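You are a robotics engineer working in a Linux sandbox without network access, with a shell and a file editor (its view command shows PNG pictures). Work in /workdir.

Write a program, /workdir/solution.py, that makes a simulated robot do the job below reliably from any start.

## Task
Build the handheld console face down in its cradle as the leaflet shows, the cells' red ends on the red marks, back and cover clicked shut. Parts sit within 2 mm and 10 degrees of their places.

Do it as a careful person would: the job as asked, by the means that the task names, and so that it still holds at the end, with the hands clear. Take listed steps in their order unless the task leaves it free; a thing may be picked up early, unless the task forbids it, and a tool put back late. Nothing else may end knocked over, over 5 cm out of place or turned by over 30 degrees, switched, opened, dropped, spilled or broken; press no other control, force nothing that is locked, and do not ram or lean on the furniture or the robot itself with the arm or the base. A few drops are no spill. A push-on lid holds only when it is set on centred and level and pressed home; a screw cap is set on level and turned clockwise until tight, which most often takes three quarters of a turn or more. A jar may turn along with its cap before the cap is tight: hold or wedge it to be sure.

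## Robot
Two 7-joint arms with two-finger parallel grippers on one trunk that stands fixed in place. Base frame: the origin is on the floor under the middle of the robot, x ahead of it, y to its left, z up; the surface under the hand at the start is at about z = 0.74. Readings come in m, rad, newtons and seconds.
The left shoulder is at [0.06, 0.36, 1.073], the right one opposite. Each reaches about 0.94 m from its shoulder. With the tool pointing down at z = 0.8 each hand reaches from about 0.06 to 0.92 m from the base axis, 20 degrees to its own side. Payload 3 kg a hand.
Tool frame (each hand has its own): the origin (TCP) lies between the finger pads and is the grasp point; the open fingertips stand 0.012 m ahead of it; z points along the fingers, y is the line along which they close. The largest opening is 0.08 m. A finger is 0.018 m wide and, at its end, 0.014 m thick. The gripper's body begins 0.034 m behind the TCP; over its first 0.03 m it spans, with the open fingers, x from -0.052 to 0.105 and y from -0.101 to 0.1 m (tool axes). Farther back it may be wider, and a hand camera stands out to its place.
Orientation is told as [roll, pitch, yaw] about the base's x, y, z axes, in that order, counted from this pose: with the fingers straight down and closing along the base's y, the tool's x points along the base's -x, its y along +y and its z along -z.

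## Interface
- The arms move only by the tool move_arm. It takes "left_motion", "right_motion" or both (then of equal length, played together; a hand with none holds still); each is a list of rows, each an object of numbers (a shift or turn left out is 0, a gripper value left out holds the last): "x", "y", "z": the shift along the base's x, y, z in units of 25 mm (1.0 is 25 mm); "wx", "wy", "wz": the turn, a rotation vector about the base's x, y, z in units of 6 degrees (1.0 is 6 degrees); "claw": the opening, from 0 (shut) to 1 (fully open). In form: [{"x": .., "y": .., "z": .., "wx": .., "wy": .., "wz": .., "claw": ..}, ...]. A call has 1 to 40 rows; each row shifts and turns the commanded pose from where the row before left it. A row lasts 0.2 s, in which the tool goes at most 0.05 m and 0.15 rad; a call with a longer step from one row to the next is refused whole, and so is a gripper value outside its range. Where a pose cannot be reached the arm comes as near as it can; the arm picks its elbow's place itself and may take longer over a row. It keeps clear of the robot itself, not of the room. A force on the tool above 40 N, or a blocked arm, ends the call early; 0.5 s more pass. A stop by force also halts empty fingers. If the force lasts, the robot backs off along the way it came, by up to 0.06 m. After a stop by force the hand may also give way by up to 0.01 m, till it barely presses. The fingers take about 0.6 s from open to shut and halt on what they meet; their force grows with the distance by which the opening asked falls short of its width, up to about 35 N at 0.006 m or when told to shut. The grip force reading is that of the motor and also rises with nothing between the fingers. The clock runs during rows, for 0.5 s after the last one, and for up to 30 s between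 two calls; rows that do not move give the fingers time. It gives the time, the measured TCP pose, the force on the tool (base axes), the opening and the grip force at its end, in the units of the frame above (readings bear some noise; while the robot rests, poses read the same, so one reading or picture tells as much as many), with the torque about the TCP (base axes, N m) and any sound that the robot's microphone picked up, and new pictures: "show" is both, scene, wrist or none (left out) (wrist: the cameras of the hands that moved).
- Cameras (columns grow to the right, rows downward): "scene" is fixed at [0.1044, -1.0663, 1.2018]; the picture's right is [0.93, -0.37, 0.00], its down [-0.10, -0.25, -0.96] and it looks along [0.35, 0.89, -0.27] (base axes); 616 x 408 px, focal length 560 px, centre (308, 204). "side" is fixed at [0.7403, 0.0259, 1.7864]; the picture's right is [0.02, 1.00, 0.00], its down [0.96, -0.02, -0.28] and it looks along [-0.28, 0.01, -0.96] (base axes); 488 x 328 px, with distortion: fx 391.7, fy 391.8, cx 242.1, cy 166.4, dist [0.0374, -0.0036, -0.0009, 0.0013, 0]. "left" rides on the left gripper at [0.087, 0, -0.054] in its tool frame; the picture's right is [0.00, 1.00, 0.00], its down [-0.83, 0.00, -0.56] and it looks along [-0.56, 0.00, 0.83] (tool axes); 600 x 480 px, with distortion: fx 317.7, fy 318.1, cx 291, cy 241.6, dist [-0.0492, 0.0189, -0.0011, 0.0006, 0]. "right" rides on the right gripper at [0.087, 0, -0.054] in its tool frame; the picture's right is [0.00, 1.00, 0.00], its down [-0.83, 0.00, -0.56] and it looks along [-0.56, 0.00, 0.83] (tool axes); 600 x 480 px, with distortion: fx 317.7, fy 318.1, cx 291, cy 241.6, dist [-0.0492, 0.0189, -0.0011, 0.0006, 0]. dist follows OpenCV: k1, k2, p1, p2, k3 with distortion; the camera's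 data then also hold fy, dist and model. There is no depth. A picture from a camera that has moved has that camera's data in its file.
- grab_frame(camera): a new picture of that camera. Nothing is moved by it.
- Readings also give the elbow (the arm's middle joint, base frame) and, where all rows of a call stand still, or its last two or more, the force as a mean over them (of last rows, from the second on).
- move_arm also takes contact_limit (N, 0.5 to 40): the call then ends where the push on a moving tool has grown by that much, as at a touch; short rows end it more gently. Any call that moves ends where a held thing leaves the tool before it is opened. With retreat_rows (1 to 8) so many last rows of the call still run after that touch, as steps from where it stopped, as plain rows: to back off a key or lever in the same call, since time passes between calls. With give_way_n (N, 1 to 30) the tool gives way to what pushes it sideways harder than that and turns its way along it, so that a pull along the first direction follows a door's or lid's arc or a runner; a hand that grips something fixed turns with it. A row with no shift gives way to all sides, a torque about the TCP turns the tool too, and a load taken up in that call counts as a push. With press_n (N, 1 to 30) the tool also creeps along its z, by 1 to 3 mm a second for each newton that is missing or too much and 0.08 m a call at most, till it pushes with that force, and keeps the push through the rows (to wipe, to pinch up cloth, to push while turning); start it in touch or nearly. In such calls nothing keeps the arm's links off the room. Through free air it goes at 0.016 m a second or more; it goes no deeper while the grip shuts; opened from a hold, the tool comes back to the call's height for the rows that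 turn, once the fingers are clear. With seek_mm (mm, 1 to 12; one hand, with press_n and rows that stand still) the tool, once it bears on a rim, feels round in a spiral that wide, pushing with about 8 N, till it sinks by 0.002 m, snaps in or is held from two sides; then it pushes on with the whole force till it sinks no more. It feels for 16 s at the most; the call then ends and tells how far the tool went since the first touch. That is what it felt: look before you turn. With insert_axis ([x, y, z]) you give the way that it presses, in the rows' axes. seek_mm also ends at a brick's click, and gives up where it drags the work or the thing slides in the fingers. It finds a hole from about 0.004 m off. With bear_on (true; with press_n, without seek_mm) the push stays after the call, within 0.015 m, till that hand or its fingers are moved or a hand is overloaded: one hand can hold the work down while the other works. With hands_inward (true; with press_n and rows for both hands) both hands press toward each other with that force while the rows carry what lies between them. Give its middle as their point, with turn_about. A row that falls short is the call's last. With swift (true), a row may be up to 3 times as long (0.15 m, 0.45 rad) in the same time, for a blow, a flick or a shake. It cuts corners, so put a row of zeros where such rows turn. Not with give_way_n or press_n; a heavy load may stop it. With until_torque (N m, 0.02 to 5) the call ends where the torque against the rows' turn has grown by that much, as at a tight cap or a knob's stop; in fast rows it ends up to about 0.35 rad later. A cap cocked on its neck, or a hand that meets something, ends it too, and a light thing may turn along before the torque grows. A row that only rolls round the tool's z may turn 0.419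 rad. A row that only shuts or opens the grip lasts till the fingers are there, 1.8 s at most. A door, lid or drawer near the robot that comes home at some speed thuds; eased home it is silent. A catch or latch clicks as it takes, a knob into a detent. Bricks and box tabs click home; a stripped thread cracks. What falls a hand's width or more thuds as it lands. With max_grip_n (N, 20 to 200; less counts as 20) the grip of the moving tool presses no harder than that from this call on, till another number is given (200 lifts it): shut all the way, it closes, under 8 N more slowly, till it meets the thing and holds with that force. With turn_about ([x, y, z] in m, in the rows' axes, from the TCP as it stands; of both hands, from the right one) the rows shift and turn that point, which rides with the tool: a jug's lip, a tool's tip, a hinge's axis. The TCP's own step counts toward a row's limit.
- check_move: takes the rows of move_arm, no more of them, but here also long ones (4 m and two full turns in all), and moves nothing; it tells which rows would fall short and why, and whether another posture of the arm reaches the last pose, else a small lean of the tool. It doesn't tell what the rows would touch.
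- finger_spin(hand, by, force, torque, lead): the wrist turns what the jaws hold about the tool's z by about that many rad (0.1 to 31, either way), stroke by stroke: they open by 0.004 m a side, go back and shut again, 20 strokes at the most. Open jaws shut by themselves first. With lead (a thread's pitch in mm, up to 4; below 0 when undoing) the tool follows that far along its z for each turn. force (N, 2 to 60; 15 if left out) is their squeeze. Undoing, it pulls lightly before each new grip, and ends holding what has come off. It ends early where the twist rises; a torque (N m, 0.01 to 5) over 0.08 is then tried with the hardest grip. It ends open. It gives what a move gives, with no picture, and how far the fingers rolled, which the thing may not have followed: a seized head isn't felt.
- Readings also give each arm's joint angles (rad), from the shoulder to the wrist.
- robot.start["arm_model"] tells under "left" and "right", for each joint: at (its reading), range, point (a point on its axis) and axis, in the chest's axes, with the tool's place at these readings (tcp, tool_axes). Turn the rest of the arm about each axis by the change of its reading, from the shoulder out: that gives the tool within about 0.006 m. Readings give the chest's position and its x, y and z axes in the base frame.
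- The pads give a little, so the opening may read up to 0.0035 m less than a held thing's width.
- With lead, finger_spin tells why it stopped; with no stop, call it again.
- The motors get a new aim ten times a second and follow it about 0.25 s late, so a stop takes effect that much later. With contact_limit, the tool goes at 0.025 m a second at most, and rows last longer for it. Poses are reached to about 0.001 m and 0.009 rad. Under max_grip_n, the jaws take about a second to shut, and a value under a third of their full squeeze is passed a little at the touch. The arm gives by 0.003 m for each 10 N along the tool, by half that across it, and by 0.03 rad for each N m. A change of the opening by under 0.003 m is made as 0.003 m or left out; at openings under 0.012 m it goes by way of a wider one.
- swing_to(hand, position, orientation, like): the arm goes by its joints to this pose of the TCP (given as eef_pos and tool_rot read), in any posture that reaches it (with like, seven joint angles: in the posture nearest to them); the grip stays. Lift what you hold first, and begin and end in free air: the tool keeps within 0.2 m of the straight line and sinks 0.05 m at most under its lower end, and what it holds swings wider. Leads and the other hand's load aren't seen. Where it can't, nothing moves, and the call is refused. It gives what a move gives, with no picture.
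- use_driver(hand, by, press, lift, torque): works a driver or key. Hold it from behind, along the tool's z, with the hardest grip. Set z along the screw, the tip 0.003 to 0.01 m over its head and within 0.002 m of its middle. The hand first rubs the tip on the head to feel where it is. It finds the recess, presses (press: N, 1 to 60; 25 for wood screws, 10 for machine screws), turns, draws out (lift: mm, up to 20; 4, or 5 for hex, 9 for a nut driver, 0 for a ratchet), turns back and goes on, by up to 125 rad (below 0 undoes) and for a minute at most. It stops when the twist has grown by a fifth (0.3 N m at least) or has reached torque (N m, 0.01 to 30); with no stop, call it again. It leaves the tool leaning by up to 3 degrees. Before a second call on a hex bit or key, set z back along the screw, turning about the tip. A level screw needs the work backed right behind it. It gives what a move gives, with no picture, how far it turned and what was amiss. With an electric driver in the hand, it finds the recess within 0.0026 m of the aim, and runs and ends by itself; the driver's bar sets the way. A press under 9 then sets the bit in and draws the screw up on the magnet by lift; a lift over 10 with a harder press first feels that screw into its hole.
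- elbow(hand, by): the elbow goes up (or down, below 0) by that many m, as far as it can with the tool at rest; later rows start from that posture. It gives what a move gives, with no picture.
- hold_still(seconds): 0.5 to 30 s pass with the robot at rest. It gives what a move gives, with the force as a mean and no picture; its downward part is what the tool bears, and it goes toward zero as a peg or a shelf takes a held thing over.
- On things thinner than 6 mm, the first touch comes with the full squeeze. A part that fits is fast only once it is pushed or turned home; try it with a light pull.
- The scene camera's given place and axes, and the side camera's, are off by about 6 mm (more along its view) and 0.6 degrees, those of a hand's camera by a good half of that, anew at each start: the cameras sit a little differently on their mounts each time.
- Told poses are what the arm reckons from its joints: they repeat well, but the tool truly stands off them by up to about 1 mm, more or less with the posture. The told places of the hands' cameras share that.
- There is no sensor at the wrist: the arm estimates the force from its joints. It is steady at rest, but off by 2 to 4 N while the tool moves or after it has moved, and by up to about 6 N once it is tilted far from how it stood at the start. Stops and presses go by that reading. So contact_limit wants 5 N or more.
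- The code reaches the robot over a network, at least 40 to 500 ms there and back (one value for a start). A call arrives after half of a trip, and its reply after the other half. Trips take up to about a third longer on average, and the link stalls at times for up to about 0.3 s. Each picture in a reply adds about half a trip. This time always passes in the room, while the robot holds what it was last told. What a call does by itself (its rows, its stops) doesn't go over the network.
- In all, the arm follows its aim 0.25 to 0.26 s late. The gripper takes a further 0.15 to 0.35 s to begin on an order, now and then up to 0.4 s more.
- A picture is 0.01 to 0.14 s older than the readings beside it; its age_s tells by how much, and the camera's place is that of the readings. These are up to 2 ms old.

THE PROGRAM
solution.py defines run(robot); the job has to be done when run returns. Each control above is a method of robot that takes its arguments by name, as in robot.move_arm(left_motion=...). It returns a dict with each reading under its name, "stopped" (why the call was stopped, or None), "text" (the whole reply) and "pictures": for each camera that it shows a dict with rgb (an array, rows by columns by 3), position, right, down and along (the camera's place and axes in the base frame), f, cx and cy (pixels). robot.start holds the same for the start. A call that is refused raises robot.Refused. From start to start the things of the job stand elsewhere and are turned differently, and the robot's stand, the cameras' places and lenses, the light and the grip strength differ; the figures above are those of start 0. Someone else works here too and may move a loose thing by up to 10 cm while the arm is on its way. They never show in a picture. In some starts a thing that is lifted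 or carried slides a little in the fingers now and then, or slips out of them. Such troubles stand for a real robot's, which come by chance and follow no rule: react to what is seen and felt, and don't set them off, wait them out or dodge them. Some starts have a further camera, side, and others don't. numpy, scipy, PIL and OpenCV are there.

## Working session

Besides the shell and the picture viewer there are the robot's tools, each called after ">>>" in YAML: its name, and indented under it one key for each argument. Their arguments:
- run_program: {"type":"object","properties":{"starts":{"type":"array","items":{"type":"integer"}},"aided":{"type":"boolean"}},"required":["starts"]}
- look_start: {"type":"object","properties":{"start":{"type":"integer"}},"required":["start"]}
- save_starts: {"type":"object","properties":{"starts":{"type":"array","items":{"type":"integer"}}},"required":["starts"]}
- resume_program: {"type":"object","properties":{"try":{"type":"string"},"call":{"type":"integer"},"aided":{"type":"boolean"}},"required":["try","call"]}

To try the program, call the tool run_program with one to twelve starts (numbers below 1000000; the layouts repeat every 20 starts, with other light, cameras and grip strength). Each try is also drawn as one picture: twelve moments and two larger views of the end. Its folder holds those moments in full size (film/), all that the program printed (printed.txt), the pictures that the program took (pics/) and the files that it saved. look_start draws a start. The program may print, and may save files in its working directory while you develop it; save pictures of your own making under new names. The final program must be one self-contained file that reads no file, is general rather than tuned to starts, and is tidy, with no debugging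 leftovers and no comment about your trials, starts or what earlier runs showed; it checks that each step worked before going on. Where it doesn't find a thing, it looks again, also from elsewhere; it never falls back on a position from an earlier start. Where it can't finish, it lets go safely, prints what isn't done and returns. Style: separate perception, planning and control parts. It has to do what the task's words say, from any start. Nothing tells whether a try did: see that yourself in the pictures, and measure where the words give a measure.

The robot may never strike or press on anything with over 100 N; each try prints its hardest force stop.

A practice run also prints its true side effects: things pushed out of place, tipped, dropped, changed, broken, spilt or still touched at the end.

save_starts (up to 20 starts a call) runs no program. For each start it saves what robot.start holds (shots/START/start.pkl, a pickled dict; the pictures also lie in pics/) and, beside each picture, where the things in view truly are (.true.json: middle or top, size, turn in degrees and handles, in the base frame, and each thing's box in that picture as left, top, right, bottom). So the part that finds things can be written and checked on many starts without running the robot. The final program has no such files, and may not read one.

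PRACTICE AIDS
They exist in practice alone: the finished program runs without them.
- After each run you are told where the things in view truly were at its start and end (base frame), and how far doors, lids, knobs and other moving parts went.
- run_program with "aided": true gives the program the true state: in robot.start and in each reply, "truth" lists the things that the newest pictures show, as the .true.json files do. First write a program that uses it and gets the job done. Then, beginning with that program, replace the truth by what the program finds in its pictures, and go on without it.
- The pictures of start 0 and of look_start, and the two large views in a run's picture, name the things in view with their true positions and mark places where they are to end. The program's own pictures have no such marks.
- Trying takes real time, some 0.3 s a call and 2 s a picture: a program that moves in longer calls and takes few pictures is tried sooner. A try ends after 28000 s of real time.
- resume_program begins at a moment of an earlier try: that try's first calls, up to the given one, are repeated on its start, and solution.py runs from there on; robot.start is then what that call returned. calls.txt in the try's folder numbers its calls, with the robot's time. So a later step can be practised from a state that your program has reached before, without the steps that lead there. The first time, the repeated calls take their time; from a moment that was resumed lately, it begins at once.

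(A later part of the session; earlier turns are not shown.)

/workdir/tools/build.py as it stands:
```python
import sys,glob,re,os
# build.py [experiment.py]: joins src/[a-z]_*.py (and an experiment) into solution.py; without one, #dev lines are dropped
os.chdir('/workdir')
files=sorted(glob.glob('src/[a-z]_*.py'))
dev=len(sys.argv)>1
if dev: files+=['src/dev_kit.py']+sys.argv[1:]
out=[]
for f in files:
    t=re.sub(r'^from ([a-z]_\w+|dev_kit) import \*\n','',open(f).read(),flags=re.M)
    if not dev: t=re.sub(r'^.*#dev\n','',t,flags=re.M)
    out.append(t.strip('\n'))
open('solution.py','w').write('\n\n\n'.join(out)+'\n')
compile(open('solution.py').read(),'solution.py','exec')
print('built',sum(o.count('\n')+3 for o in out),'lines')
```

```bash
cd /workdir; cat src/e_find.py
```

```text
from d_vision import *

# ======================================================================
# Perception: finding the shell and the loose parts.
# ======================================================================


def yellowness(view):
    return (view.smooth[..., 0] - view.smooth[..., 2]) / (view.smooth.sum(2) + 20)


def spot_shell(view, height, yaws=range(-30, 31, 2)):
    """The likeness and rough pose of what looks most like the front shell: a lone yellow frame round a window."""
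    cell, low = 2.0, np.array([250.0, -400, height + 6])
    places = low + cell * np.stack(np.mgrid[0:350, 0:400, 0:1], -1)[:, :, 0]
    plan = np.float32(sample(yellowness(view), view.project(places)) > 0.13)
    offsets = cell * np.stack(np.mgrid[-55:56, -55:56, 0:1], -1)[:, :, 0]
    found = []
    for yaw in yaws:
        x, y, _ = np.moveaxis(carry(turn(EZ, -yaw), offsets), -1, 0)
        outside, window = np.maximum(abs(x) - 40, abs(y) - 80), (abs(x - 8) < 20) & (abs(y) < 29)
        zones = (((outside < 0) & ~window, 1), (window, -0.5), ((outside > 0) & (outside < 20), -1))
        scores = cv2.filter2D(plan, -1, np.float32(sum(sign * zone / zone.sum() for zone, sign in zones)))
        best = np.unravel_index(scores.argmax(), scores.shape)
        found.append((scores[best], level(*places[best][:2], height, yaw)))
    return max(found, key=lambda f: f[0])


def mat_colour(view, shell):
    """The colour of the board's mat round the shell, as this camera sees it."""
    pixels = view.project(carry(shell, [(x, y, BOARD) for x in (-80, -65, 65, 80) for y in range(-100, 101, 5)]))
    return np.median(sample(view.smooth, pixels[view.shows(pixels)][None])[0], 0)


def line_up(view, shell, rough):
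    """Moves the view's camera so that its picture of the shell falls on the shell's supposed pose."""
    seen = shell
    if rough:
        plain = copy(view)
        plain.smooth = np.repeat(50 + 200 * yellowness(view)[..., None], 3, 2)
        seen = spot_shell(view, shell[2, 3], [yaw_of(shell)])[1]
        seen = fit([plain], SHELL_OUTLINE, seen, stiffness((5, 5, 5, 0.2, 0.2, 2)), (12, 10, 8, 6, 4))[0]
    starts = [scan([view], FRONT_SHELL, shifted(seen, depth * unit(view.eye - seen[:3, 3])), view.pose[:3, :2].T, 3, 0.6)
              for depth in (-4, 0, 4)]
    fits = [fit([view], FRONT_SHELL, pose, stiffness((2, 2, 2, 0.3, 0.3, 1)), (3, 3, 2, 2)) for pose, _ in starts]
    view.pose = shell @ inverse(max(fits, key=lambda f: f[1])[0]) @ view.pose


def shell_and_mount(views, shell, mount):
    """The shell's pose and the camera's mount from pictures all round the shell, and the worst picture's support."""
    for attempt in range(4):
        for view in views:
            line_up(view, shell, rough=attempt == 0)
        shell, mount = calibrate(views, FRONT_SHELL, shell, mount, (2, 4, 3, 2, 2, 2))
        worst = min(supports([view], FRONT_SHELL, [shell])[0] for view in views)
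        if attempt and worst > 0.4:
            break
    return shell, mount, worst


def brush_of(view, shell, width):
    """A round brush that is so many mm wide at the height of the shell."""
    pixels = max(3, int(width * view.focal[0] / (view.eye[2] - shell[2, 3]) / 2) * 2 + 1)
    return cv2.getStructuringElement(cv2.MORPH_ELLIPSE, (pixels, pixels))


def thick(view, shell, mask, narrowest):
    """The mask without long stretches that are narrower than so many mm."""
    mask = cv2.morphologyEx(np.uint8(mask), cv2.MORPH_CLOSE, cv2.getStructuringElement(cv2.MORPH_CROSS, (3, 3)))
    brush = brush_of(view, shell, narrowest)
    return mask & cv2.dilate(cv2.morphologyEx(mask, cv2.MORPH_OPEN, brush), brush)


def outlines_in(mask):
    return [outline[:, 0] for outline in cv2.findContours(mask, cv2.RETR_EXTERNAL, cv2.CHAIN_APPROX_SIMPLE)[0]]


Spot = namedtuple('Spot', 'doubt middle outline cut')


class Bench:
    """What is known of the bench: where the cradle stands, how the front shell lies in the play that this leaves it,
    the parts seated in the shell, and boxes round the loose things."""

    def __init__(self, cradle):
        self.cradle, self.shell, self.seated, self.boxes = cradle, cradle, [], []

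    def placed(self, solids):
        return [solid.moved(self.cradle) for solid in solids]

    def solids_of(self, parts):
        return [solid for part in parts for solid in part.shape.placed(self.shell @ part.seat)]

    def console(self):
        return FRONT_SHELL.placed(self.shell) + self.solids_of(self.seated)

    def fixed(self):
        return self.placed(FIXTURES) + self.console()

    def blockers(self, place, radius):
        """The fixed things that may hide some of a part with this radius at this place."""
        return [solid for solid in self.placed([PROJECT_BOARD] + CRADLE) + self.console() if solid.distance(place) < radius + 25]

    def uppermost(self):
        """The shape of the shell that shows from above, its pose on the front shell, and the parts that lie on it."""
        for count, part in enumerate(self.seated, 1):
            if part.name == 'back shell':
                return part.shape, part.seat, self.seated[count:]
        return FRONT_SHELL, np.eye(4), self.seated

    def follow_shell(self, views, blockers):
        """Takes the shell's pose from these pictures; tells whether they show it in its cradle."""
        shape, seat, parts = self.uppermost()
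        blockers, run = self.solids_of(parts) + blockers, np.arange(-1.5, 1.6, 0.5)
        poses = [self.cradle @ level(x, y, 0, yaw) @ seat for yaw, x, y in product(np.arange(-2.7, 2.8, 0.3), run, run)]
        pose, support = fit(views, shape, poses[supports(views, shape, poses, blockers).argmax()],
                            stiffness((1, 1, 0.7, 0.1, 0.1, 0.4)), (3, 3, 2, 2, 2, 2), blockers)
        if support > 0.22:
            self.shell = pose @ inverse(seat)
        log('   shell', tw(self.cradle, pose @ inverse(seat)), '%.2f' % support)  #dev
        return support > 0.22

    def ground(self, point):
        """The height of the table or the board under a point, or roughly that of the console."""
        x, y, _ = carry(inverse(self.cradle), point)
        on_board = PROJECT_BOARD.distance(np.array([x, y, BOARD])) < 1
        console = max([6] + [carry(part.seat, part.middle)[2] for part in self.seated])
        return self.cradle[2, 3] + (console if self.on_console(point) else BOARD if on_board else TABLE)

    def rested(self, part, pose):
        """The pose set down on the table or the board, if it is very nearly there."""
        points = carry(pose, part.skin)
        lowest = points[points[:, 2].argmin()]
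        gap = lowest[2] - self.ground(carry(pose, part.middle))
        flat = flattened(part, pose)[1] < 1
        return shifted(pose, -gap * EZ) if flat and abs(gap) < 3.5 and not self.on_console(lowest) else pose

    def on_console(self, point):
        return (abs(carry(inverse(self.cradle), point)[:2]) < (40, 80)).all()

    def off_console(self, point):
        return box(40, 80, (TABLE, 60)).moved(self.cradle).distance(point)

    def off_board(self, point):
        return PROJECT_BOARD.distance(carry(inverse(self.cradle), point))

    def hidden(self, view, screens):
        """The pixels that show the fingers, the leaflet, what is beyond the table, or one of the screens."""
        return view.covered(view.fingers + self.placed([LEAFLET, BEYOND_TABLE]) + screens, 1.5, self.cradle[2, 3] + TABLE)

    def console_screens(self):
        large = [solid for solid in self.solids_of(self.seated) if solid.half.max() > 17]
        return [box(40, 80, (BOARD, 14)).moved(self.shell)] + self.placed(CRADLE) + large

    def backdrop(self, view, part):
        """The pixels of the shells, and those in which the cradle or the console has the part's colours."""
        def covered(solids, margin):
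            grow = cv2.dilate if margin > 0 else cv2.erode
            mask = view.covered(solids, 0, self.cradle[2, 3] + TABLE)
            return grow(np.uint8(mask), brush_of(view, self.shell, 2 * abs(margin))) > 0

        shape, seat, parts = self.uppermost()
        plastic = FRONT_SHELL.placed(self.shell) + shape.placed(self.shell @ seat)
        dark = [solid.moved(self.shell @ seat) for solid in shape.solids if solid.role != 'body']
        like = [other for other in parts if other.colours.keys() & part.colours]
        if 'yellow' in part.colours:
            shells, alike = np.False_, covered(plastic, 2.5) & ~covered(self.solids_of(parts), -3)
        else:
            unlike = dark * ('grey' not in part.colours) + self.solids_of(other for other in parts if other not in like)
            shells = covered(plastic, -2) & ~covered(unlike, 2)
            alike = covered(dark * ('grey' in part.colours) + self.solids_of(like), 1.5)
        return shells, alike | covered(self.placed(CRADLE), 2) & ~shells

    def strange_edges(self, view):
        """The pixels on clear edges that the cradle and the console do not account for."""
        shape, seat, parts = self.uppermost()
        solids = [s.moved(self.shell @ seat) for s in shape.solids] + self.solids_of(parts) + self.placed(CRADLE)
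        points = np.concatenate([s.skin(1) if s.is_round else s.edges(1)[0] for s in solids] + [LETTERING.moved(self.shell).skin(1)])
        pixels = view.project(points[~np.any([s.hides(points, view.eye, -0.8) for s in shape.placed(self.shell @ seat)], 0)])
        known = np.zeros(view.labels.shape, np.uint8)
        known[tuple(np.rint(pixels[view.shows(pixels)]).astype(int).T[::-1])] = 1
        return (np.linalg.norm(view.ridges, axis=2) > 0.5) & ~np.bool_(cv2.dilate(known, brush_of(view, self.shell, 4)))

    def patches(self, view, part, near_console):
        """Outlines round the pixels that show the part if anything does, and the pixels in which it would not show.

        On the shells it is whatever is not yellow; before things of its own colour, only its edges tell of it.
        """
        blind = self.hidden(view, [] if near_console else self.console_screens())
        blind[[0, -1]] = blind[:, [0, -1]] = True
        shells, alike = self.backdrop(view, part) if near_console else (False, blind)
        coloured = np.where(shells, ~view.coloured(['yellow', 'tan', 'orange']), view.coloured(part.colours)) & ~blind
        telling = view.coloured([name for name, least in part.colours.items() if least and name != 'black']) & coloured
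        mask = thick(view, self.cradle, coloured & ~alike, 4.5) | thick(view, self.cradle, telling & ~alike, 0)
        if not near_console:
            return outlines_in(mask), blind
        edges = np.uint8(self.strange_edges(view) & alike) & cv2.erode(np.uint8(coloured), np.ones((5, 5)))
        for outline in outlines_in(edges):
            if np.ptp(outline, axis=0).max() >= len(brush_of(view, self.shell, 5)):
                cv2.polylines(mask, [outline], True, 1)
        joined = coloured & (alike | shells) & np.bool_(cv2.dilate(mask, brush_of(view, self.shell, part.shape.radius)))
        groups = cv2.connectedComponents(mask | np.uint8(joined))[1] * mask
        return [cv2.convexHull(cv2.findNonZero(np.uint8(groups == k)))[:, 0] for k in np.unique(groups)[1:]], blind | alike

    def footprint(self, view, outline, height):
        """The level pose and the sides of the rectangle round an outline, for a thing seen at this height."""
        z = self.ground(view.on_level(outline.mean(0), self.cradle[2, 3])[0]) + height
        (x, y), sides, yaw = cv2.minAreaRect(np.float32(view.on_level(outline, z)[:, :2]))
        return level(x, y, z, yaw), np.array(sides) + 0.01

    def spots(self, view, part, near_console=False):
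        """The patches of the picture that could be the part, the least doubtful first."""
        outlines, blind = self.patches(view, part, near_console)
        near_blind = cv2.dilate(np.uint8(blind), np.ones((9, 9))) > 0
        ground = COLOURS if near_console else ['mat', 'table', 'tan', 'black']
        spots = []
        for outline in outlines:
            pose, sides = self.footprint(view, outline, 0.7 * part.size[2])
            ratios, cut = np.log(np.sort(sides) / np.sort(part.size)[1:]), near_blind[outline[:, 1], outline[:, 0]]
            if ratios.sum() > -1.8:
                patch = cv2.fillPoly(np.zeros(blind.shape, np.uint8), [outline], 1)
                inside, ring = view.labels[patch > 0], view.labels[cv2.dilate(patch, np.ones((9, 9))) > patch]
                doubt = (abs(ratios) * np.where(ratios < 0, (0.6, 1.0), (0.5, 1.5))).sum() + 0.3 * cut.any()
                doubt += sum(0.5 * max(0, 1 - share(inside, [name]) / least) for name, least in part.colours.items() if least)
                doubt += ('white' not in part.colours) * share(inside, ['white']) + 0.8 * max(0, 0.7 - share(ring, ground))
                spots.append(Spot(doubt + self.off_board(pose[:3, 3]) / 300, pose[:3, 3], outline, cut))
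        return sorted(spots, key=lambda spot: spot.doubt)

    def spot_at(self, view, part, place, near_console):
        """The spot that shows the part at about this place, or None."""
        def miss(spot):
            return np.linalg.norm(view.on_level(view.project(spot.middle), place[2]) - place)

        return min((spot for spot in self.spots(view, part, near_console) if miss(spot) < 12 + part.shape.radius / 2),
                   key=miss, default=None)

    def note(self, view, screens=()):
        """Renews the boxes round the compact things that a picture from above shows; the screens get none."""
        def plainly_shown(solid):
            corners = solid.skin(1000)
            return view.shows(view.project(corners)).all() and not any(f.hides(corners, view.eye).any() for f in view.fingers)

        self.boxes = [solid for solid in self.boxes if not plainly_shown(solid)
                      and all(solid.distance(screen.pose[:3, 3]) > 0 for screen in screens)]
        mask = ~(view.coloured(['mat', 'table']) | self.hidden(view, self.console_screens() + list(screens)))
        for outline in outlines_in(thick(view, self.cradle, mask, 7.5)):
            pose, sides = self.footprint(view, outline, 6)
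            compact = cv2.contourArea(outline) > 0.45 * np.prod(cv2.minAreaRect(outline)[1])
            on_table = carry(inverse(self.cradle), pose[:3, 3])[0] > -230 and self.off_board(pose[:3, 3]) < 150
            if compact and on_table and sides.max() < 260:
                self.boxes.append(box(*sides / 2, (-6, np.clip(0.6 * sides.min(), 12, 28) - 6)).moved(pose))


Planes = namedtuple('Planes', 'normals offsets cut')


def tangent_planes(view, spot):
    """Planes through the camera that touch a spot from all sides. Where it is cut, the part may reach beyond them."""
    rays = view.rays(spot.outline) @ view.pose[:3, :3]
    angles = np.arange(24) * np.pi / 12
    across = np.c_[np.cos(angles), np.sin(angles)]
    reaches = across @ (rays[:, :2] / rays[:, 2:]).T + 0.3 / view.focal[0]
    normals = unit(np.c_[across, -reaches.max(1)]) @ view.pose[:3, :3].T
    return normals, normals @ view.eye, spot.cut[reaches.argmax(1)]


def misses_of(planes, reaches):
    """How far a part that reaches so far along their normals falls short of the planes, and how much that counts."""
    misses = planes.offsets - reaches
    return misses, np.where(planes.cut & (misses < 0), 0.2, 1.0)


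def misfit_of(part, misses, weights):
    return (weights * np.log(1 + (misses / (0.04 * part.shape.radius + 0.4)) ** 2)).mean(-1)


def poses_within(part, planes, middle):
    """Unlike poses in which the part touches the planes from inside, the best first."""
    hull, radius, normals = part.shape.hull - part.middle, part.shape.radius, planes.normals
    axes = np.concatenate([turns(24)[:, :3, :3], Rotation.random(250, random_state=0).as_matrix()])
    middles = np.tile(middle, (len(axes), 1))
    for scale in (0.4, 0.3, 0.2, 0.15, 0.1, 0.07, 0.05, 0.04, 0.04, 0.04):
        arms = hull[(normals @ axes @ hull.T).argmax(2)] @ axes.transpose(0, 2, 1)
        misses, weights = misses_of(planes, ((arms + middles[:, None]) * normals).sum(2))
        rows = np.concatenate([0 * arms + normals, np.cross(arms, normals) / radius], 2)
        weighed = rows.transpose(0, 2, 1) * (weights / (1 + (misses / (scale * radius + 0.4)) ** 2))[:, None]
        change = np.linalg.solve(weighed @ rows + 0.1 * np.eye(6), weighed @ misses[..., None])[..., 0]
        middles, axes = middles + change[:, :3], Rotation.from_rotvec(change[:, 3:] / radius).as_matrix() @ axes
    misfits = misfit_of(part, misses, weights)
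    found, left = [], np.argsort(misfits)[:np.sum(misfits < misfits.min() + 0.8)]
    while len(left) and len(found) < 16:
        found.append(frame(middles[left[0]], axes[left[0]]) @ frame(-part.middle))
        likeness = np.einsum('nij,wij->nw', axes[left], axes[left[0]] @ part.ways[:, :3, :3]).max(1)
        left = left[likeness < 1 + 2 * np.cos(np.radians(20))]
    return found


def evidence(views, shape, pose, blockers):
    """The length of the shape's edges that the pictures bear out, less a share of all of it, per mm of its radius."""
    total = 0.0
    for view in views:
        points, tangents = view.edges_of(shape, pose, blockers)
        if len(points):
            points, tangents = carry(pose, points), tangents @ pose[:3, :3].T
            lengths = np.linalg.norm(np.cross(tangents, unit(points - view.eye)), axis=1) * shape.step
            total += lengths @ (view.support(points[None], tangents[None])[0] - 0.25)
    return total / shape.radius / len(views)


def spun(views, part, pose, reach, blockers=()):
    """The pose turned about its z to where the pictures bear it out best."""
    poses = [pose @ turn(EZ, angle) for angle in np.arange(-reach, reach + 0.1, 2.5)]
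    return max(poses, key=lambda p: evidence(views, part.shape, p, blockers))


def marks_shown(views, part, pose):
    """The share of the part's coloured marks that show where this pose would have them."""
    shown = []
    for view, (colour, place) in product(views, part.marks):
        pixel = view.project(carry(pose, place))
        if view.shows(pixel):
            shown.append(view.labels[round(pixel[1]), round(pixel[0])] == COLOURS.index(colour))
    return np.mean(shown) if shown else 0.0


def colours_shown(view, part, pose):
    """The share of the part at this pose that shows in its colours. Within the console, all greys count alike."""
    pixels = view.project(carry(pose, part.middle + 0.9 * (part.shape.skin - part.middle)))
    labels = view.labels[tuple(np.rint(pixels[view.shows(pixels)]).astype(int).T[::-1])]
    return share(labels, list(part.colours) + ['black', 'white', 'mat'] * ('grey' in part.colours))


def flattened(part, pose):
    """The pose turned so that the part lies flat on the side that is most nearly down, and by what angle."""
    axis = max(np.r_[pose[:3, :3].T, -pose[:3, :3].T], key=lambda a: a[2])
    turned = nudged(pose @ frame(part.middle), np.r_[0, 0, 0, np.cross(axis, EZ) / np.sinc(np.arccos(min(1, axis[2])) / np.pi)])
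    return turned @ frame(-part.middle), np.degrees(np.arccos(min(1, axis[2])))


def twins_of(part, pose):
    """The other lies in which the part fills about the same box as at this pose."""
    lies = [pose]
    for axes in Rotation.create_group('O').as_matrix():
        twin = pose @ frame(part.middle, axes) @ frame(-part.middle)
        if np.allclose(abs(axes) @ part.size, part.size, rtol=0.15) and all(part.angle_between(twin, lie) > 45 for lie in lies):
            lies.append(twin)
    return lies[1:]


Sighting = namedtuple('Sighting', 'worth support pose')


def flat_lies(views, part, middle, blockers):
    """The poses near a place, each flat on a long side of the part, that the pictures' edges bear out best."""
    lies = []
    for axes, yaw in product(Rotation.create_group('O').as_matrix(), range(0, 90, 10)):
        lie = level(*middle, yaw) @ frame(axes=axes) @ frame(-part.middle)
        if abs(axes[2]) @ part.size < 1.3 * np.median(part.size) and all(part.angle_between(lie, other) > 8 for other in lies):
            lies.append(lie)
    scans = [scan(views, part.shape, lie, np.eye(3), 6, 1.5, blockers) for lie in lies]
    return [pose for pose, _ in sorted(scans, key=lambda s: -s[1])[:10]]


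def locate(views, spots, part, middle, blockers, expected, thorough):
    """The sightings of the part that fit its spots and edges in the views, the best first.

    Some views may lack a spot. A thorough search does not count on the spots if they lead to no good sighting.
    """
    planes = Planes(*map(np.concatenate, zip(*(tangent_planes(view, spot) for view, spot in zip(views, spots) if spot))))
    random = np.random.default_rng(0)

    def tried(pose, lean):
        pose, support = fit(views, part.shape, pose, stiffness((2, 2, 2, lean, lean, 6)), (5, 4, 3, 2, 2, 2), blockers)
        pose = part.upright(pose)
        misfit = misfit_of(part, *misses_of(planes, (carry(pose, part.shape.hull) @ planes.normals.T).max(0)))
        likely = 0.5 * (lean < 1) + part.steadiness * (tilt_of(pose) < 45) + 2 * marks_shown(views, part, pose)
        return Sighting(evidence(views, part.shape, pose, blockers) - misfit + likely, support, pose)

    def tries(pose):
        flat, angle = flattened(part, part.upright(pose))
        return [tried(pose, 6)] + ([tried(flat, 0.001)] if angle < 15 else [])

    def ranked(sightings):
        return sorted(sightings, key=lambda sighting: -sighting.worth)

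    guesses = poses_within(part, planes, middle)
    guesses += [level(*carry(pose, part.middle)[:2], middle[2] - 0.7 * part.size[2], yaw_of(pose)) for pose in guesses[:2]]
    if not all(spots):
        sight = unit(views[0].eye - middle)
        guesses = [scan(views, part.shape, pose, [sight], 12, 0.7, blockers)[0] for pose in guesses] + guesses
    if expected is not None:
        flat = flattened(part, expected)[0]
        guesses.append(shifted(flat, carry(guesses[0], part.middle) - carry(flat, part.middle)))
    found = ranked(sum(map(tries, guesses), []))
    if thorough and found[0].support < 0.42:
        found = ranked(sum(map(tries, flat_lies(views, part, middle, blockers)), found))
    for count in range(40):
        if count >= 6 and found[0].support > 0.48:
            break
        jolt = random.normal(0, np.r_[1.2, 1.2, 1.2, 3.5 / np.sqrt(part.size @ part.size - part.size ** 2)])
        chosen = found[random.integers(min(len(found), 1 + count % 4 * 2))].pose
        found = ranked(found + tries(chosen @ nudged(frame(part.middle), jolt) @ frame(-part.middle)))
    base = frame(part.shape.solids[0].pose[:3, 3])
    overturned = spun(views, part, found[0].pose @ base @ turn(EX, 180) @ inverse(base), 45, blockers)
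    found = ranked(sum(map(tries, twins_of(part, found[0].pose) + [overturned]), found))
    return ranked(found + tries(spun(views, part, found[0].pose, 45, blockers)))


def pose_near(views, part, seat, blockers):
    """The pose at or a little over its seat at which the pictures bear the part out best, and its support."""
    belief = stiffness((1.5, 1.5, 3, 8, 8, 3))
    fits = [fit(views, part.shape, shifted(seat, height * EZ), belief, (4, 4, 3, 2, 2, 2), blockers) for height in (0, 2, 4, 6.5)]
    return max(fits, key=lambda f: evidence(views, part.shape, f[0], blockers))


def pose_beside(views, part, pose, blockers):
    """The pose within a small level shift of this one that the pictures bear out best, and its support."""
    pose = scan(views, part.shape, pose, [EX, EY], 3, 0.5, blockers)[0]
    return fit(views, part.shape, pose, stiffness((1.5, 1.5, 0.03, 0.03, 0.03, 1)), (4, 3, 2, 2, 2, 2), blockers)


def in_hand(view, part, hold, held, directions, reach, spread):
    """The held part's pose in the hand and its support, sought along these axes of the tool round the supposed pose."""
    shape, axes = part.shape, view.hand[:3, :3]
    if hold.soft:
        shape = shape.squeezed(held[1, :3], view.opening / hold.width)
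    pose = scan([view], shape, view.hand @ held, np.array(directions) @ axes.T, reach, 0.4)[0]
    pose, support = fit([view], shape, pose, stiffness(spread, axes), (3, 3, 2, 2, 2, 2))
    return inverse(view.hand) @ pose, support


def as_gripped(view, part, hold, held):
    """Closing fingers draw a part in a little, but don't move it across their pads."""
    return in_hand(view, part, hold, held, [EZ], 4, (0.1, 0.3, 1, 0.7, 0.7, 0.7))


def as_carried(view, part, hold, held):
    """One picture shows well how a part has moved across the line of sight."""
    across = unit(np.cross(EY, carry(held, part.middle) - LENS[:3, 3]))
    return in_hand(view, part, hold, held, [across], 8, (0.5, 0.5, 0.5, 2, 2, 2))


def shift_of(part, a, b):
    """How far the part's outline moves, on average, from one pose to another."""
    return np.linalg.norm(carry(a, part.shape.hull) - carry(b, part.shape.hull), axis=1).mean()
```

```bash
cd /workdir; cat src/d_vision.py; cat tools/mk.sh; ls exp; cat exp/job.py 2>/dev/null
```

```text
from c_hand import *

# ======================================================================
# Perception: fitting a shape's edges to pictures.
# ======================================================================

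FAINT = 0.06


def sample(image, pixels, method=cv2.INTER_LINEAR):
    """The image's values at an array of pixel places, rows by columns by 2."""
    return cv2.remap(image, np.float32(pixels), None, method)


# The rays on which materials lie in log(R/G), log(B/G), with the board's mat as the origin.
PALETTE = dict(mat=[(-0.05, 0), (0.01, 0)], table=[(-0.25, -0.1), (-0.5, -0.14), (-2.5, -0.19)],
               grey=[(0.13, -0.06), (0.2, -0.13)], teal=[(-0.65, -0.07), (-2.5, -0.05)],
               blue=[(-0.02, 0.3), (-0.2, 0.5), (-1, 0.8)], purple=[(0.36, 0.25), (0.9, 1.1)],
               red=[(0.6, -0.1), (2.5, -0.35)], yellow=[(0.37, -0.68), (0.55, -2.5)], tan=[(0.33, -0.3), (0.44, -0.52)],
               orange=[(0.56, -0.45), (0.8, -1.4)], green=[(-0.08, -0.27), (-1.3, -0.9)])
COLOURS = list(PALETTE) + ['black', 'white']


@lru_cache(maxsize=None)
def palette_chart():
    """The nearest material for each chroma, in steps of 0.01 from -2.5."""
    chart = np.zeros((len(PALETTE), 501, 501), np.uint8)
    for layer, ray in zip(chart, PALETTE.values()):
        cv2.polylines(layer, [np.int32(np.rint(np.array(ray) * 100 + 250))], False, 1)
    return np.argmin([cv2.distanceTransform(1 - layer, cv2.DIST_L2, 5) for layer in chart], 0).astype(np.uint8)


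def share(labels, colours):
    return np.isin(labels, [COLOURS.index(name) for name in colours]).mean()


class View:
    """A picture from a hand's camera, with the hand as it stood."""

    def __init__(self, picture, hand, opening, mount, mat_colour):
        self.rgb, self.mat_colour = np.asarray(picture['rgb']), mat_colour
        self.smooth = cv2.GaussianBlur(self.rgb.astype(np.float32), (0, 0), 0.7)
        self.hand, self.opening, self.pose = hand, opening, hand @ mount
        self.focal = np.array([picture['f'], picture.get('fy', picture['f'])])
        self.centre = np.array([picture['cx'], picture['cy']])
        self.distortion = np.array(picture.get('dist', np.zeros(5)), float)

    @property
    def eye(self):
        return self.pose[:3, 3]

    @property
    def fingers(self):
        return [s.moved(self.hand) for s in fingertips(self.opening) + shanks(self.opening)]

    def project(self, points):
        p = (points - self.eye) @ self.pose[:3, :3]
        flat = np.clip(p[..., :2] / np.maximum(p[..., 2:], 1.0), -2, 2)
        x, y = flat[..., 0], flat[..., 1]
        k1, k2, p1, p2, k3 = self.distortion
        r = x * x + y * y
        bent = [x * k + 2 * p1 * x * y + p2 * (r + 2 * x * x), y * k + 2 * p2 * x * y + p1 * (r + 2 * y * y)]
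        return np.stack(bent, -1) * self.focal + self.centre

    def rays(self, pixels):
        flat = (np.atleast_2d(pixels) - self.centre) / self.focal
        flat = cv2.undistortPoints(flat[:, None], np.eye(3), self.distortion)[:, 0]
        return unit(np.c_[flat, np.ones(len(flat))] @ self.pose[:3, :3].T)

    def on_level(self, pixels, z):
        rays = self.rays(pixels)
        return self.eye + rays * ((z - self.eye[2]) / np.minimum(rays[:, 2:], -0.05))

    def shows(self, pixels, margin=3):
        return ((pixels > margin) & (pixels < np.array(self.rgb.shape[1::-1]) - 1 - margin)).all(-1)

    def edges_of(self, shape, pose, blockers=()):
        """The shape's edge points and tangents (its own axes) that nothing hides from this camera."""
        points, tangents = shape.seen_edges(carry(inverse(pose), self.eye))
        placed = carry(pose, points)
        seen = self.shows(self.project(placed))
        for solid, margin in [(s, 0.3) for s in self.fingers] + [(s, -0.05) for s in blockers]:
            seen &= ~solid.hides(placed, self.eye, margin)
        return points[seen], tangents[seen]

    @cached_property
    def ray_grid(self):
        """The rays of every third pixel."""
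        rows, columns = np.mgrid[1:self.rgb.shape[0]:3, 1:self.rgb.shape[1]:3]
        return self.rays(np.c_[columns.ravel(), rows.ravel()]).reshape(*rows.shape, 3)

    def covered(self, solids, margin, floor):
        """The pixels on which these solids, grown by the margin, lie in front of a floor at this height."""
        ends = self.eye + self.ray_grid * ((floor - self.eye[2]) / np.minimum(self.ray_grid[..., 2:], -0.05))
        mask = np.zeros(ends.shape[:2], bool)
        for solid in solids:
            mask |= solid.hides(ends, self.eye, margin)
        return cv2.resize(np.float32(mask), self.rgb.shape[1::-1]) > 0.5

    @cached_property
    def labels(self):
        """Each pixel's place in COLOURS. Black and white are told by the light on the bench round about."""
        image = (cv2.GaussianBlur(self.smooth, (0, 0), 0.7) + 2) / self.mat_colour
        a, b = (np.clip(np.rint(np.log(image[..., k] / image[..., 1]) * 100 + 250), 0, 500).astype(int) for k in (0, 2))
        labels = palette_chart()[b, a]
        mat, table, grey = (labels == COLOURS.index(name) for name in ('mat', 'table', 'grey'))
        light, bench = image[..., 1] / np.where(table, 0.7, 1).astype(np.float32), np.float32(mat | table)
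        shade = light / (cv2.blur(light * bench, (75, 75)) + 0.01) * (cv2.blur(bench, (75, 75)) + 0.01)
        labels[(mat | table) & (shade < 0.5) | grey & (shade < 0.72)] = COLOURS.index('black')
        labels[grey & (shade > 1.02)] = COLOURS.index('white')
        return labels

    def coloured(self, colours):
        return np.isin(self.labels, [COLOURS.index(name) for name in colours])

    @cached_property
    def ridges(self):
        """The picture's edges as ridges of one height and width, each with its direction as a doubled angle."""
        image = cv2.GaussianBlur(self.smooth, (0, 0), 0.5)
        scale = 1 / (image.mean(2, keepdims=True) + 25)
        gy, gx = (np.gradient(image, axis=k) * scale for k in (0, 1))
        doubled = np.stack([(gx * gx - gy * gy).sum(2), (2 * gx * gy).sum(2)], -1)
        power, angle = np.linalg.norm(doubled, axis=2), np.arctan2(doubled[..., 1], doubled[..., 0]) / 2
        across, places = np.stack([np.cos(angle), np.sin(angle)], -1), np.indices(power.shape)[::-1].transpose(1, 2, 0)
        crest = (power >= sample(power, places + across)) & (power > sample(power, places - across))
        return 2.2 * cv2.GaussianBlur(doubled * (crest / (power + FAINT ** 2))[..., None].astype(np.float32), (0, 0), 0.9)

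    def support(self, points, tangents):
        """How well an edge in the picture bears out each edge point (poses by points), from about 0 to 1."""
        pixels = self.project(points)
        x, y = np.moveaxis(unit(self.project(points + 0.1 * tangents) - pixels + 1e-12), -1, 0)
        return (sample(self.ridges, pixels) * np.stack([y * y - x * x, -2 * x * y], -1)).sum(-1)

    def find_edges(self, points, tangents, reach):
        """Looks across each edge point for the picture's edge, up to reach pixels away.

        Gives its offset in pixels, its weight, and the pixels by which the point crosses the edge per mm.
        """
        pixels = self.project(points)
        along = unit(self.project(points + 0.1 * tangents) - pixels + 1e-12)
        across = np.c_[-along[:, 1], along[:, 0]]
        steps = np.arange(-reach - 1, reach + 1.01, 0.5)
        line = pixels[:, None] + steps[:, None] * across[:, None]
        profile = np.mean([sample(self.smooth, line + k * along[:, None], cv2.INTER_CUBIC) for k in (-1, 0, 1)], 0)
        slope = np.linalg.norm(profile[:, 2:] - profile[:, :-2], axis=2) / (profile.mean((1, 2))[:, None] + 25)
        before, here, after, steps = slope[:, :-2], slope[:, 1:-1], slope[:, 2:], steps[2:-2]
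        score = ((here >= before) & (here > after)) * np.sqrt(abs(here)) * np.exp(-0.5 * (steps / (0.6 * reach)) ** 2)
        best = np.arange(len(points)), score.argmax(1)
        before, here, after = before[best], here[best], after[best]
        offset = steps[best[1]] + 0.25 * np.clip((before - after) / np.minimum(before - 2 * here + after, -1e-6), -1, 1)
        found = (score[best] > 0) & self.shows(pixels, reach + 2)
        weight = found * here ** 2 / (here ** 2 + FAINT ** 2) / (1 + (offset / (0.3 * reach)) ** 2) ** 2
        gradient = np.stack([((self.project(points + 0.05 * e) - pixels) * across).sum(1) / 0.05 for e in np.eye(3)], 1)
        return offset, weight, gradient


def stiffness(spread, axes=np.eye(3)):
    """The weight of a belief in a pose, from its spread in mm and degrees along the given axes."""
    both = np.kron(np.eye(2), axes)
    return both @ np.diag((np.array(spread, float) * np.repeat([1, np.pi / 180], 3)) ** -2) @ both.T


def supports(views, shape, poses, blockers=()):
    """How well the pictures' edges bear out each of some poses that lie close together."""
    poses, totals, count = np.array(poses), np.zeros(len(poses)), 1
    for view in views:
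        points, tangents = view.edges_of(shape, poses[len(poses) // 2], blockers)
        count += len(points)
        for batch in np.array_split(np.arange(len(poses)), 1 + len(poses) * len(points) // 20000) if len(points) else ():
            axes = poses[batch, :3, :3].transpose(0, 2, 1)
            totals[batch] += view.support(points @ axes + poses[batch, None, :3, 3], tangents @ axes).sum(1)
    return totals / count


def scan(views, shape, pose, directions, reach, step, blockers=()):
    """The best of the poses that are shifted from this one along the directions, and its support."""
    run = np.arange(-int(reach / step), int(reach / step) + 1) * step
    poses = [shifted(pose, np.dot(amounts, directions)) for amounts in product(run, repeat=len(directions))]
    scores = supports(views, shape, poses, blockers)
    return poses[scores.argmax()], scores.max()


def fit(views, shape, pose, belief, reaches=(4, 3, 2, 2), blockers=(), believed=None):
    """The pose near the given one at which the shape's edges lie on the pictures', and its support."""
    believed = pose if believed is None else believed
    for turn_number, reach in enumerate(reaches):
        if turn_number % 2 == 0:
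            edges = [(view, *view.edges_of(shape, pose, blockers)) for view in views]
        normal, pull = belief.copy(), belief @ twist_between(pose, believed)
        for view, points, tangents in edges:
            if len(points):
                points = carry(pose, points)
                offset, weight, gradient = view.find_edges(points, tangents @ pose[:3, :3].T, reach)
                rows = np.c_[gradient, np.cross(points - pose[:3, 3], gradient)]
                normal += rows.T @ (rows * weight[:, None])
                pull += rows.T @ (weight * offset)
        pose = nudged(pose, np.linalg.solve(normal, pull))
    return pose, supports(views, shape, [pose], blockers)[0]


def calibrate(views, shape, pose, mount, reaches, height_spread=30.0):
    """Fits the level shape's pose and the camera's mount together; each view may be off a little by itself."""
    slop = np.array([twist_between(view.hand @ mount, view.pose) for view in views])
    for reach in reaches:
        normal = np.zeros((12 + slop.size,) * 2)
        pull = np.zeros(len(normal))
        normal[:6, :6] = stiffness((30, 30, height_spread, 0.002, 0.002, 30))
        normal[6:12, 6:12] = stiffness((5, 5, 5, 1, 1, 1))
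        normal[12:, 12:] = np.kron(np.eye(len(views)), stiffness((0.15, 0.15, 0.15, 0.02, 0.02, 0.02)))
        pull[12:] = -normal[12:, 12:] @ slop.ravel()
        for i, view in enumerate(views):
            view.pose = nudged(view.hand @ mount, slop[i])
            points, tangents = view.edges_of(shape, pose)
            points = carry(pose, points)
            offset, weight, gradient = view.find_edges(points, tangents @ pose[:3, :3].T, reach)
            by_camera = -np.c_[gradient, np.cross(points - view.eye, gradient)]
            rows = np.zeros((len(points), len(normal)))
            rows[:, :6] = np.c_[gradient, np.cross(points - pose[:3, 3], gradient)]
            rows[:, 6:12] = by_camera @ np.kron(np.eye(2), view.hand[:3, :3])
            rows[:, 12 + 6 * i:18 + 6 * i] = by_camera
            normal += 0.3 * rows.T @ (rows * weight[:, None])
            pull += 0.3 * rows.T @ (weight * offset)
        change = np.linalg.solve(normal, pull)
        pose, mount, slop = nudged(pose, change[:6]), nudged(mount, change[6:12]), slop + change[12:].reshape(-1, 6)
    for view in views:
        view.pose = view.hand @ mount
    return pose, mount
#!/bin/bash
# mk.sh [run_dir k [upto [exp]]]: dev build, whole or resumed at part k
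cd /workdir
if [ -n "$1" ]; then
 d=$(ls -d runs/$1* | tail -1); echo "RESUME='/workdir/$d/state$2.pkl'; UPTO=${3:-15}" > exp/cfg.py
 python3 - <<P
import pickle
t=pickle.load(open('$d/state$2.pkl','rb'))['t']
print('$d',[l.strip() for l in open('$d/calls.txt') if abs(float(l.split()[1])-t)<0.15])
P
else echo "RESUME=None; UPTO=15" > exp/cfg.py; fi
python3 tools/build.py exp/cfg.py exp/j1.py $4
cfg.py
common.py
d1.py
drop.py
e1.py
e2.py
e3.py
e4.py
fs.py
fs1.py
j1.py
x1.py
x11.py
x12.py
```

```bash
cd /workdir; python3 tools/build.py; python3 -m pyflakes solution.py 2>&1 | head; grep -n "log(\|keep(\|#dev\|DEV\|heard(\|tw(" solution.py; awk 'length>135' solution.py | wc -l; wc solution.py; cat exp/j1.py
```

```text
built 2117 lines
python3.13: No module named pyflakes
439:# The rays on which materials lie in log(R/G), log(B/G), with the board's mat as the origin.
529:        a, b = (np.clip(np.rint(np.log(image[..., k] / image[..., 1]) * 100 + 250), 0, 500).astype(int) for k in (0, 2))
870:            ratios, cut = np.log(np.sort(sides) / np.sort(part.size)[1:]), near_blind[outline[:, 1], outline[:, 0]]
925:    return (weights * np.log(1 + (misses / (0.04 * part.shape.radius + 0.4)) ** 2)).mean(-1)
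2
  2115  13736 111836 solution.py
def save_state(sc,k):
    pickle.dump(dict(k=k,t=DEV['t'],arms={s:(a.mount,a.offset,a.mat_colour,a.easy_posture) for s,a in sc.crew.arms.items()},side=sc.crew.arm.side,shell=sc.bench.shell,cradle=sc.bench.cradle,boxes=[(x.pose,x.half) for x in sc.bench.boxes],
        emptied=sc.emptied,overview=[dict(pack(v),rgb=cv2.imencode('.png',v.rgb)[1],mount=inverse(v.hand)@v.pose,mat=v.mat_colour) for v in sc.overview]),open('state%d.pkl'%k,'wb'))
def load_state(sc,f,parts):
    D=pickle.load(open(f,'rb'))
    for s,(m,o,c,*e) in D['arms'].items():
        a=sc.crew.arms[s]; a.mount,a.mat_colour=m,c; a.correct(o); a.easy_posture=e[0] if e else dict(left=[0.14,-0.164,0.099,2.197,0.017,1.107,0.23],right=[0.365,-0.089,0.091,2.36,0.01,0.869,0.447])[s]
    sc.crew.arm=sc.crew.arms[D['side']]; sc.bench.shell=D['shell']; sc.bench.cradle=D.get('cradle',D['shell']); sc.bench.boxes=[Solid(p,h) for p,h in D['boxes']]; sc.bench.seated+=parts[:D['k']]; sc.emptied=D['emptied']
    sc.overview=[unpack(dict(v,rgb=cv2.imdecode(v['rgb'],1)),v['mount'],v['mat']) for v in D['overview']]
real_run=run
def run(robot):
    import traceback
    try:
        if not RESUME: real_run(robot)
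        else:
            crew=Crew(robot,TABLE_HEIGHT); sc=Scout(crew); bench=DEV['bench']=crew.bench; parts=kit(); load_state(sc,RESUME,parts)
            for k in range(len(bench.seated),UPTO):
                log(parts[k].name.upper()); save_state(sc,k)
                crew.persist(Fitter(sc,parts[k]).step,24,'seat'); bench.seated.append(parts[k])
            crew.stand_clear()
    except Exception: log(traceback.format_exc()); print('CRASH',traceback.format_exc()[-300:])
    dump(); print(len(DEV['bench'].seated),'parts, t',DEV['t'],'setbacks',sum('SETBACK' in l for l in DEV['log']))
```

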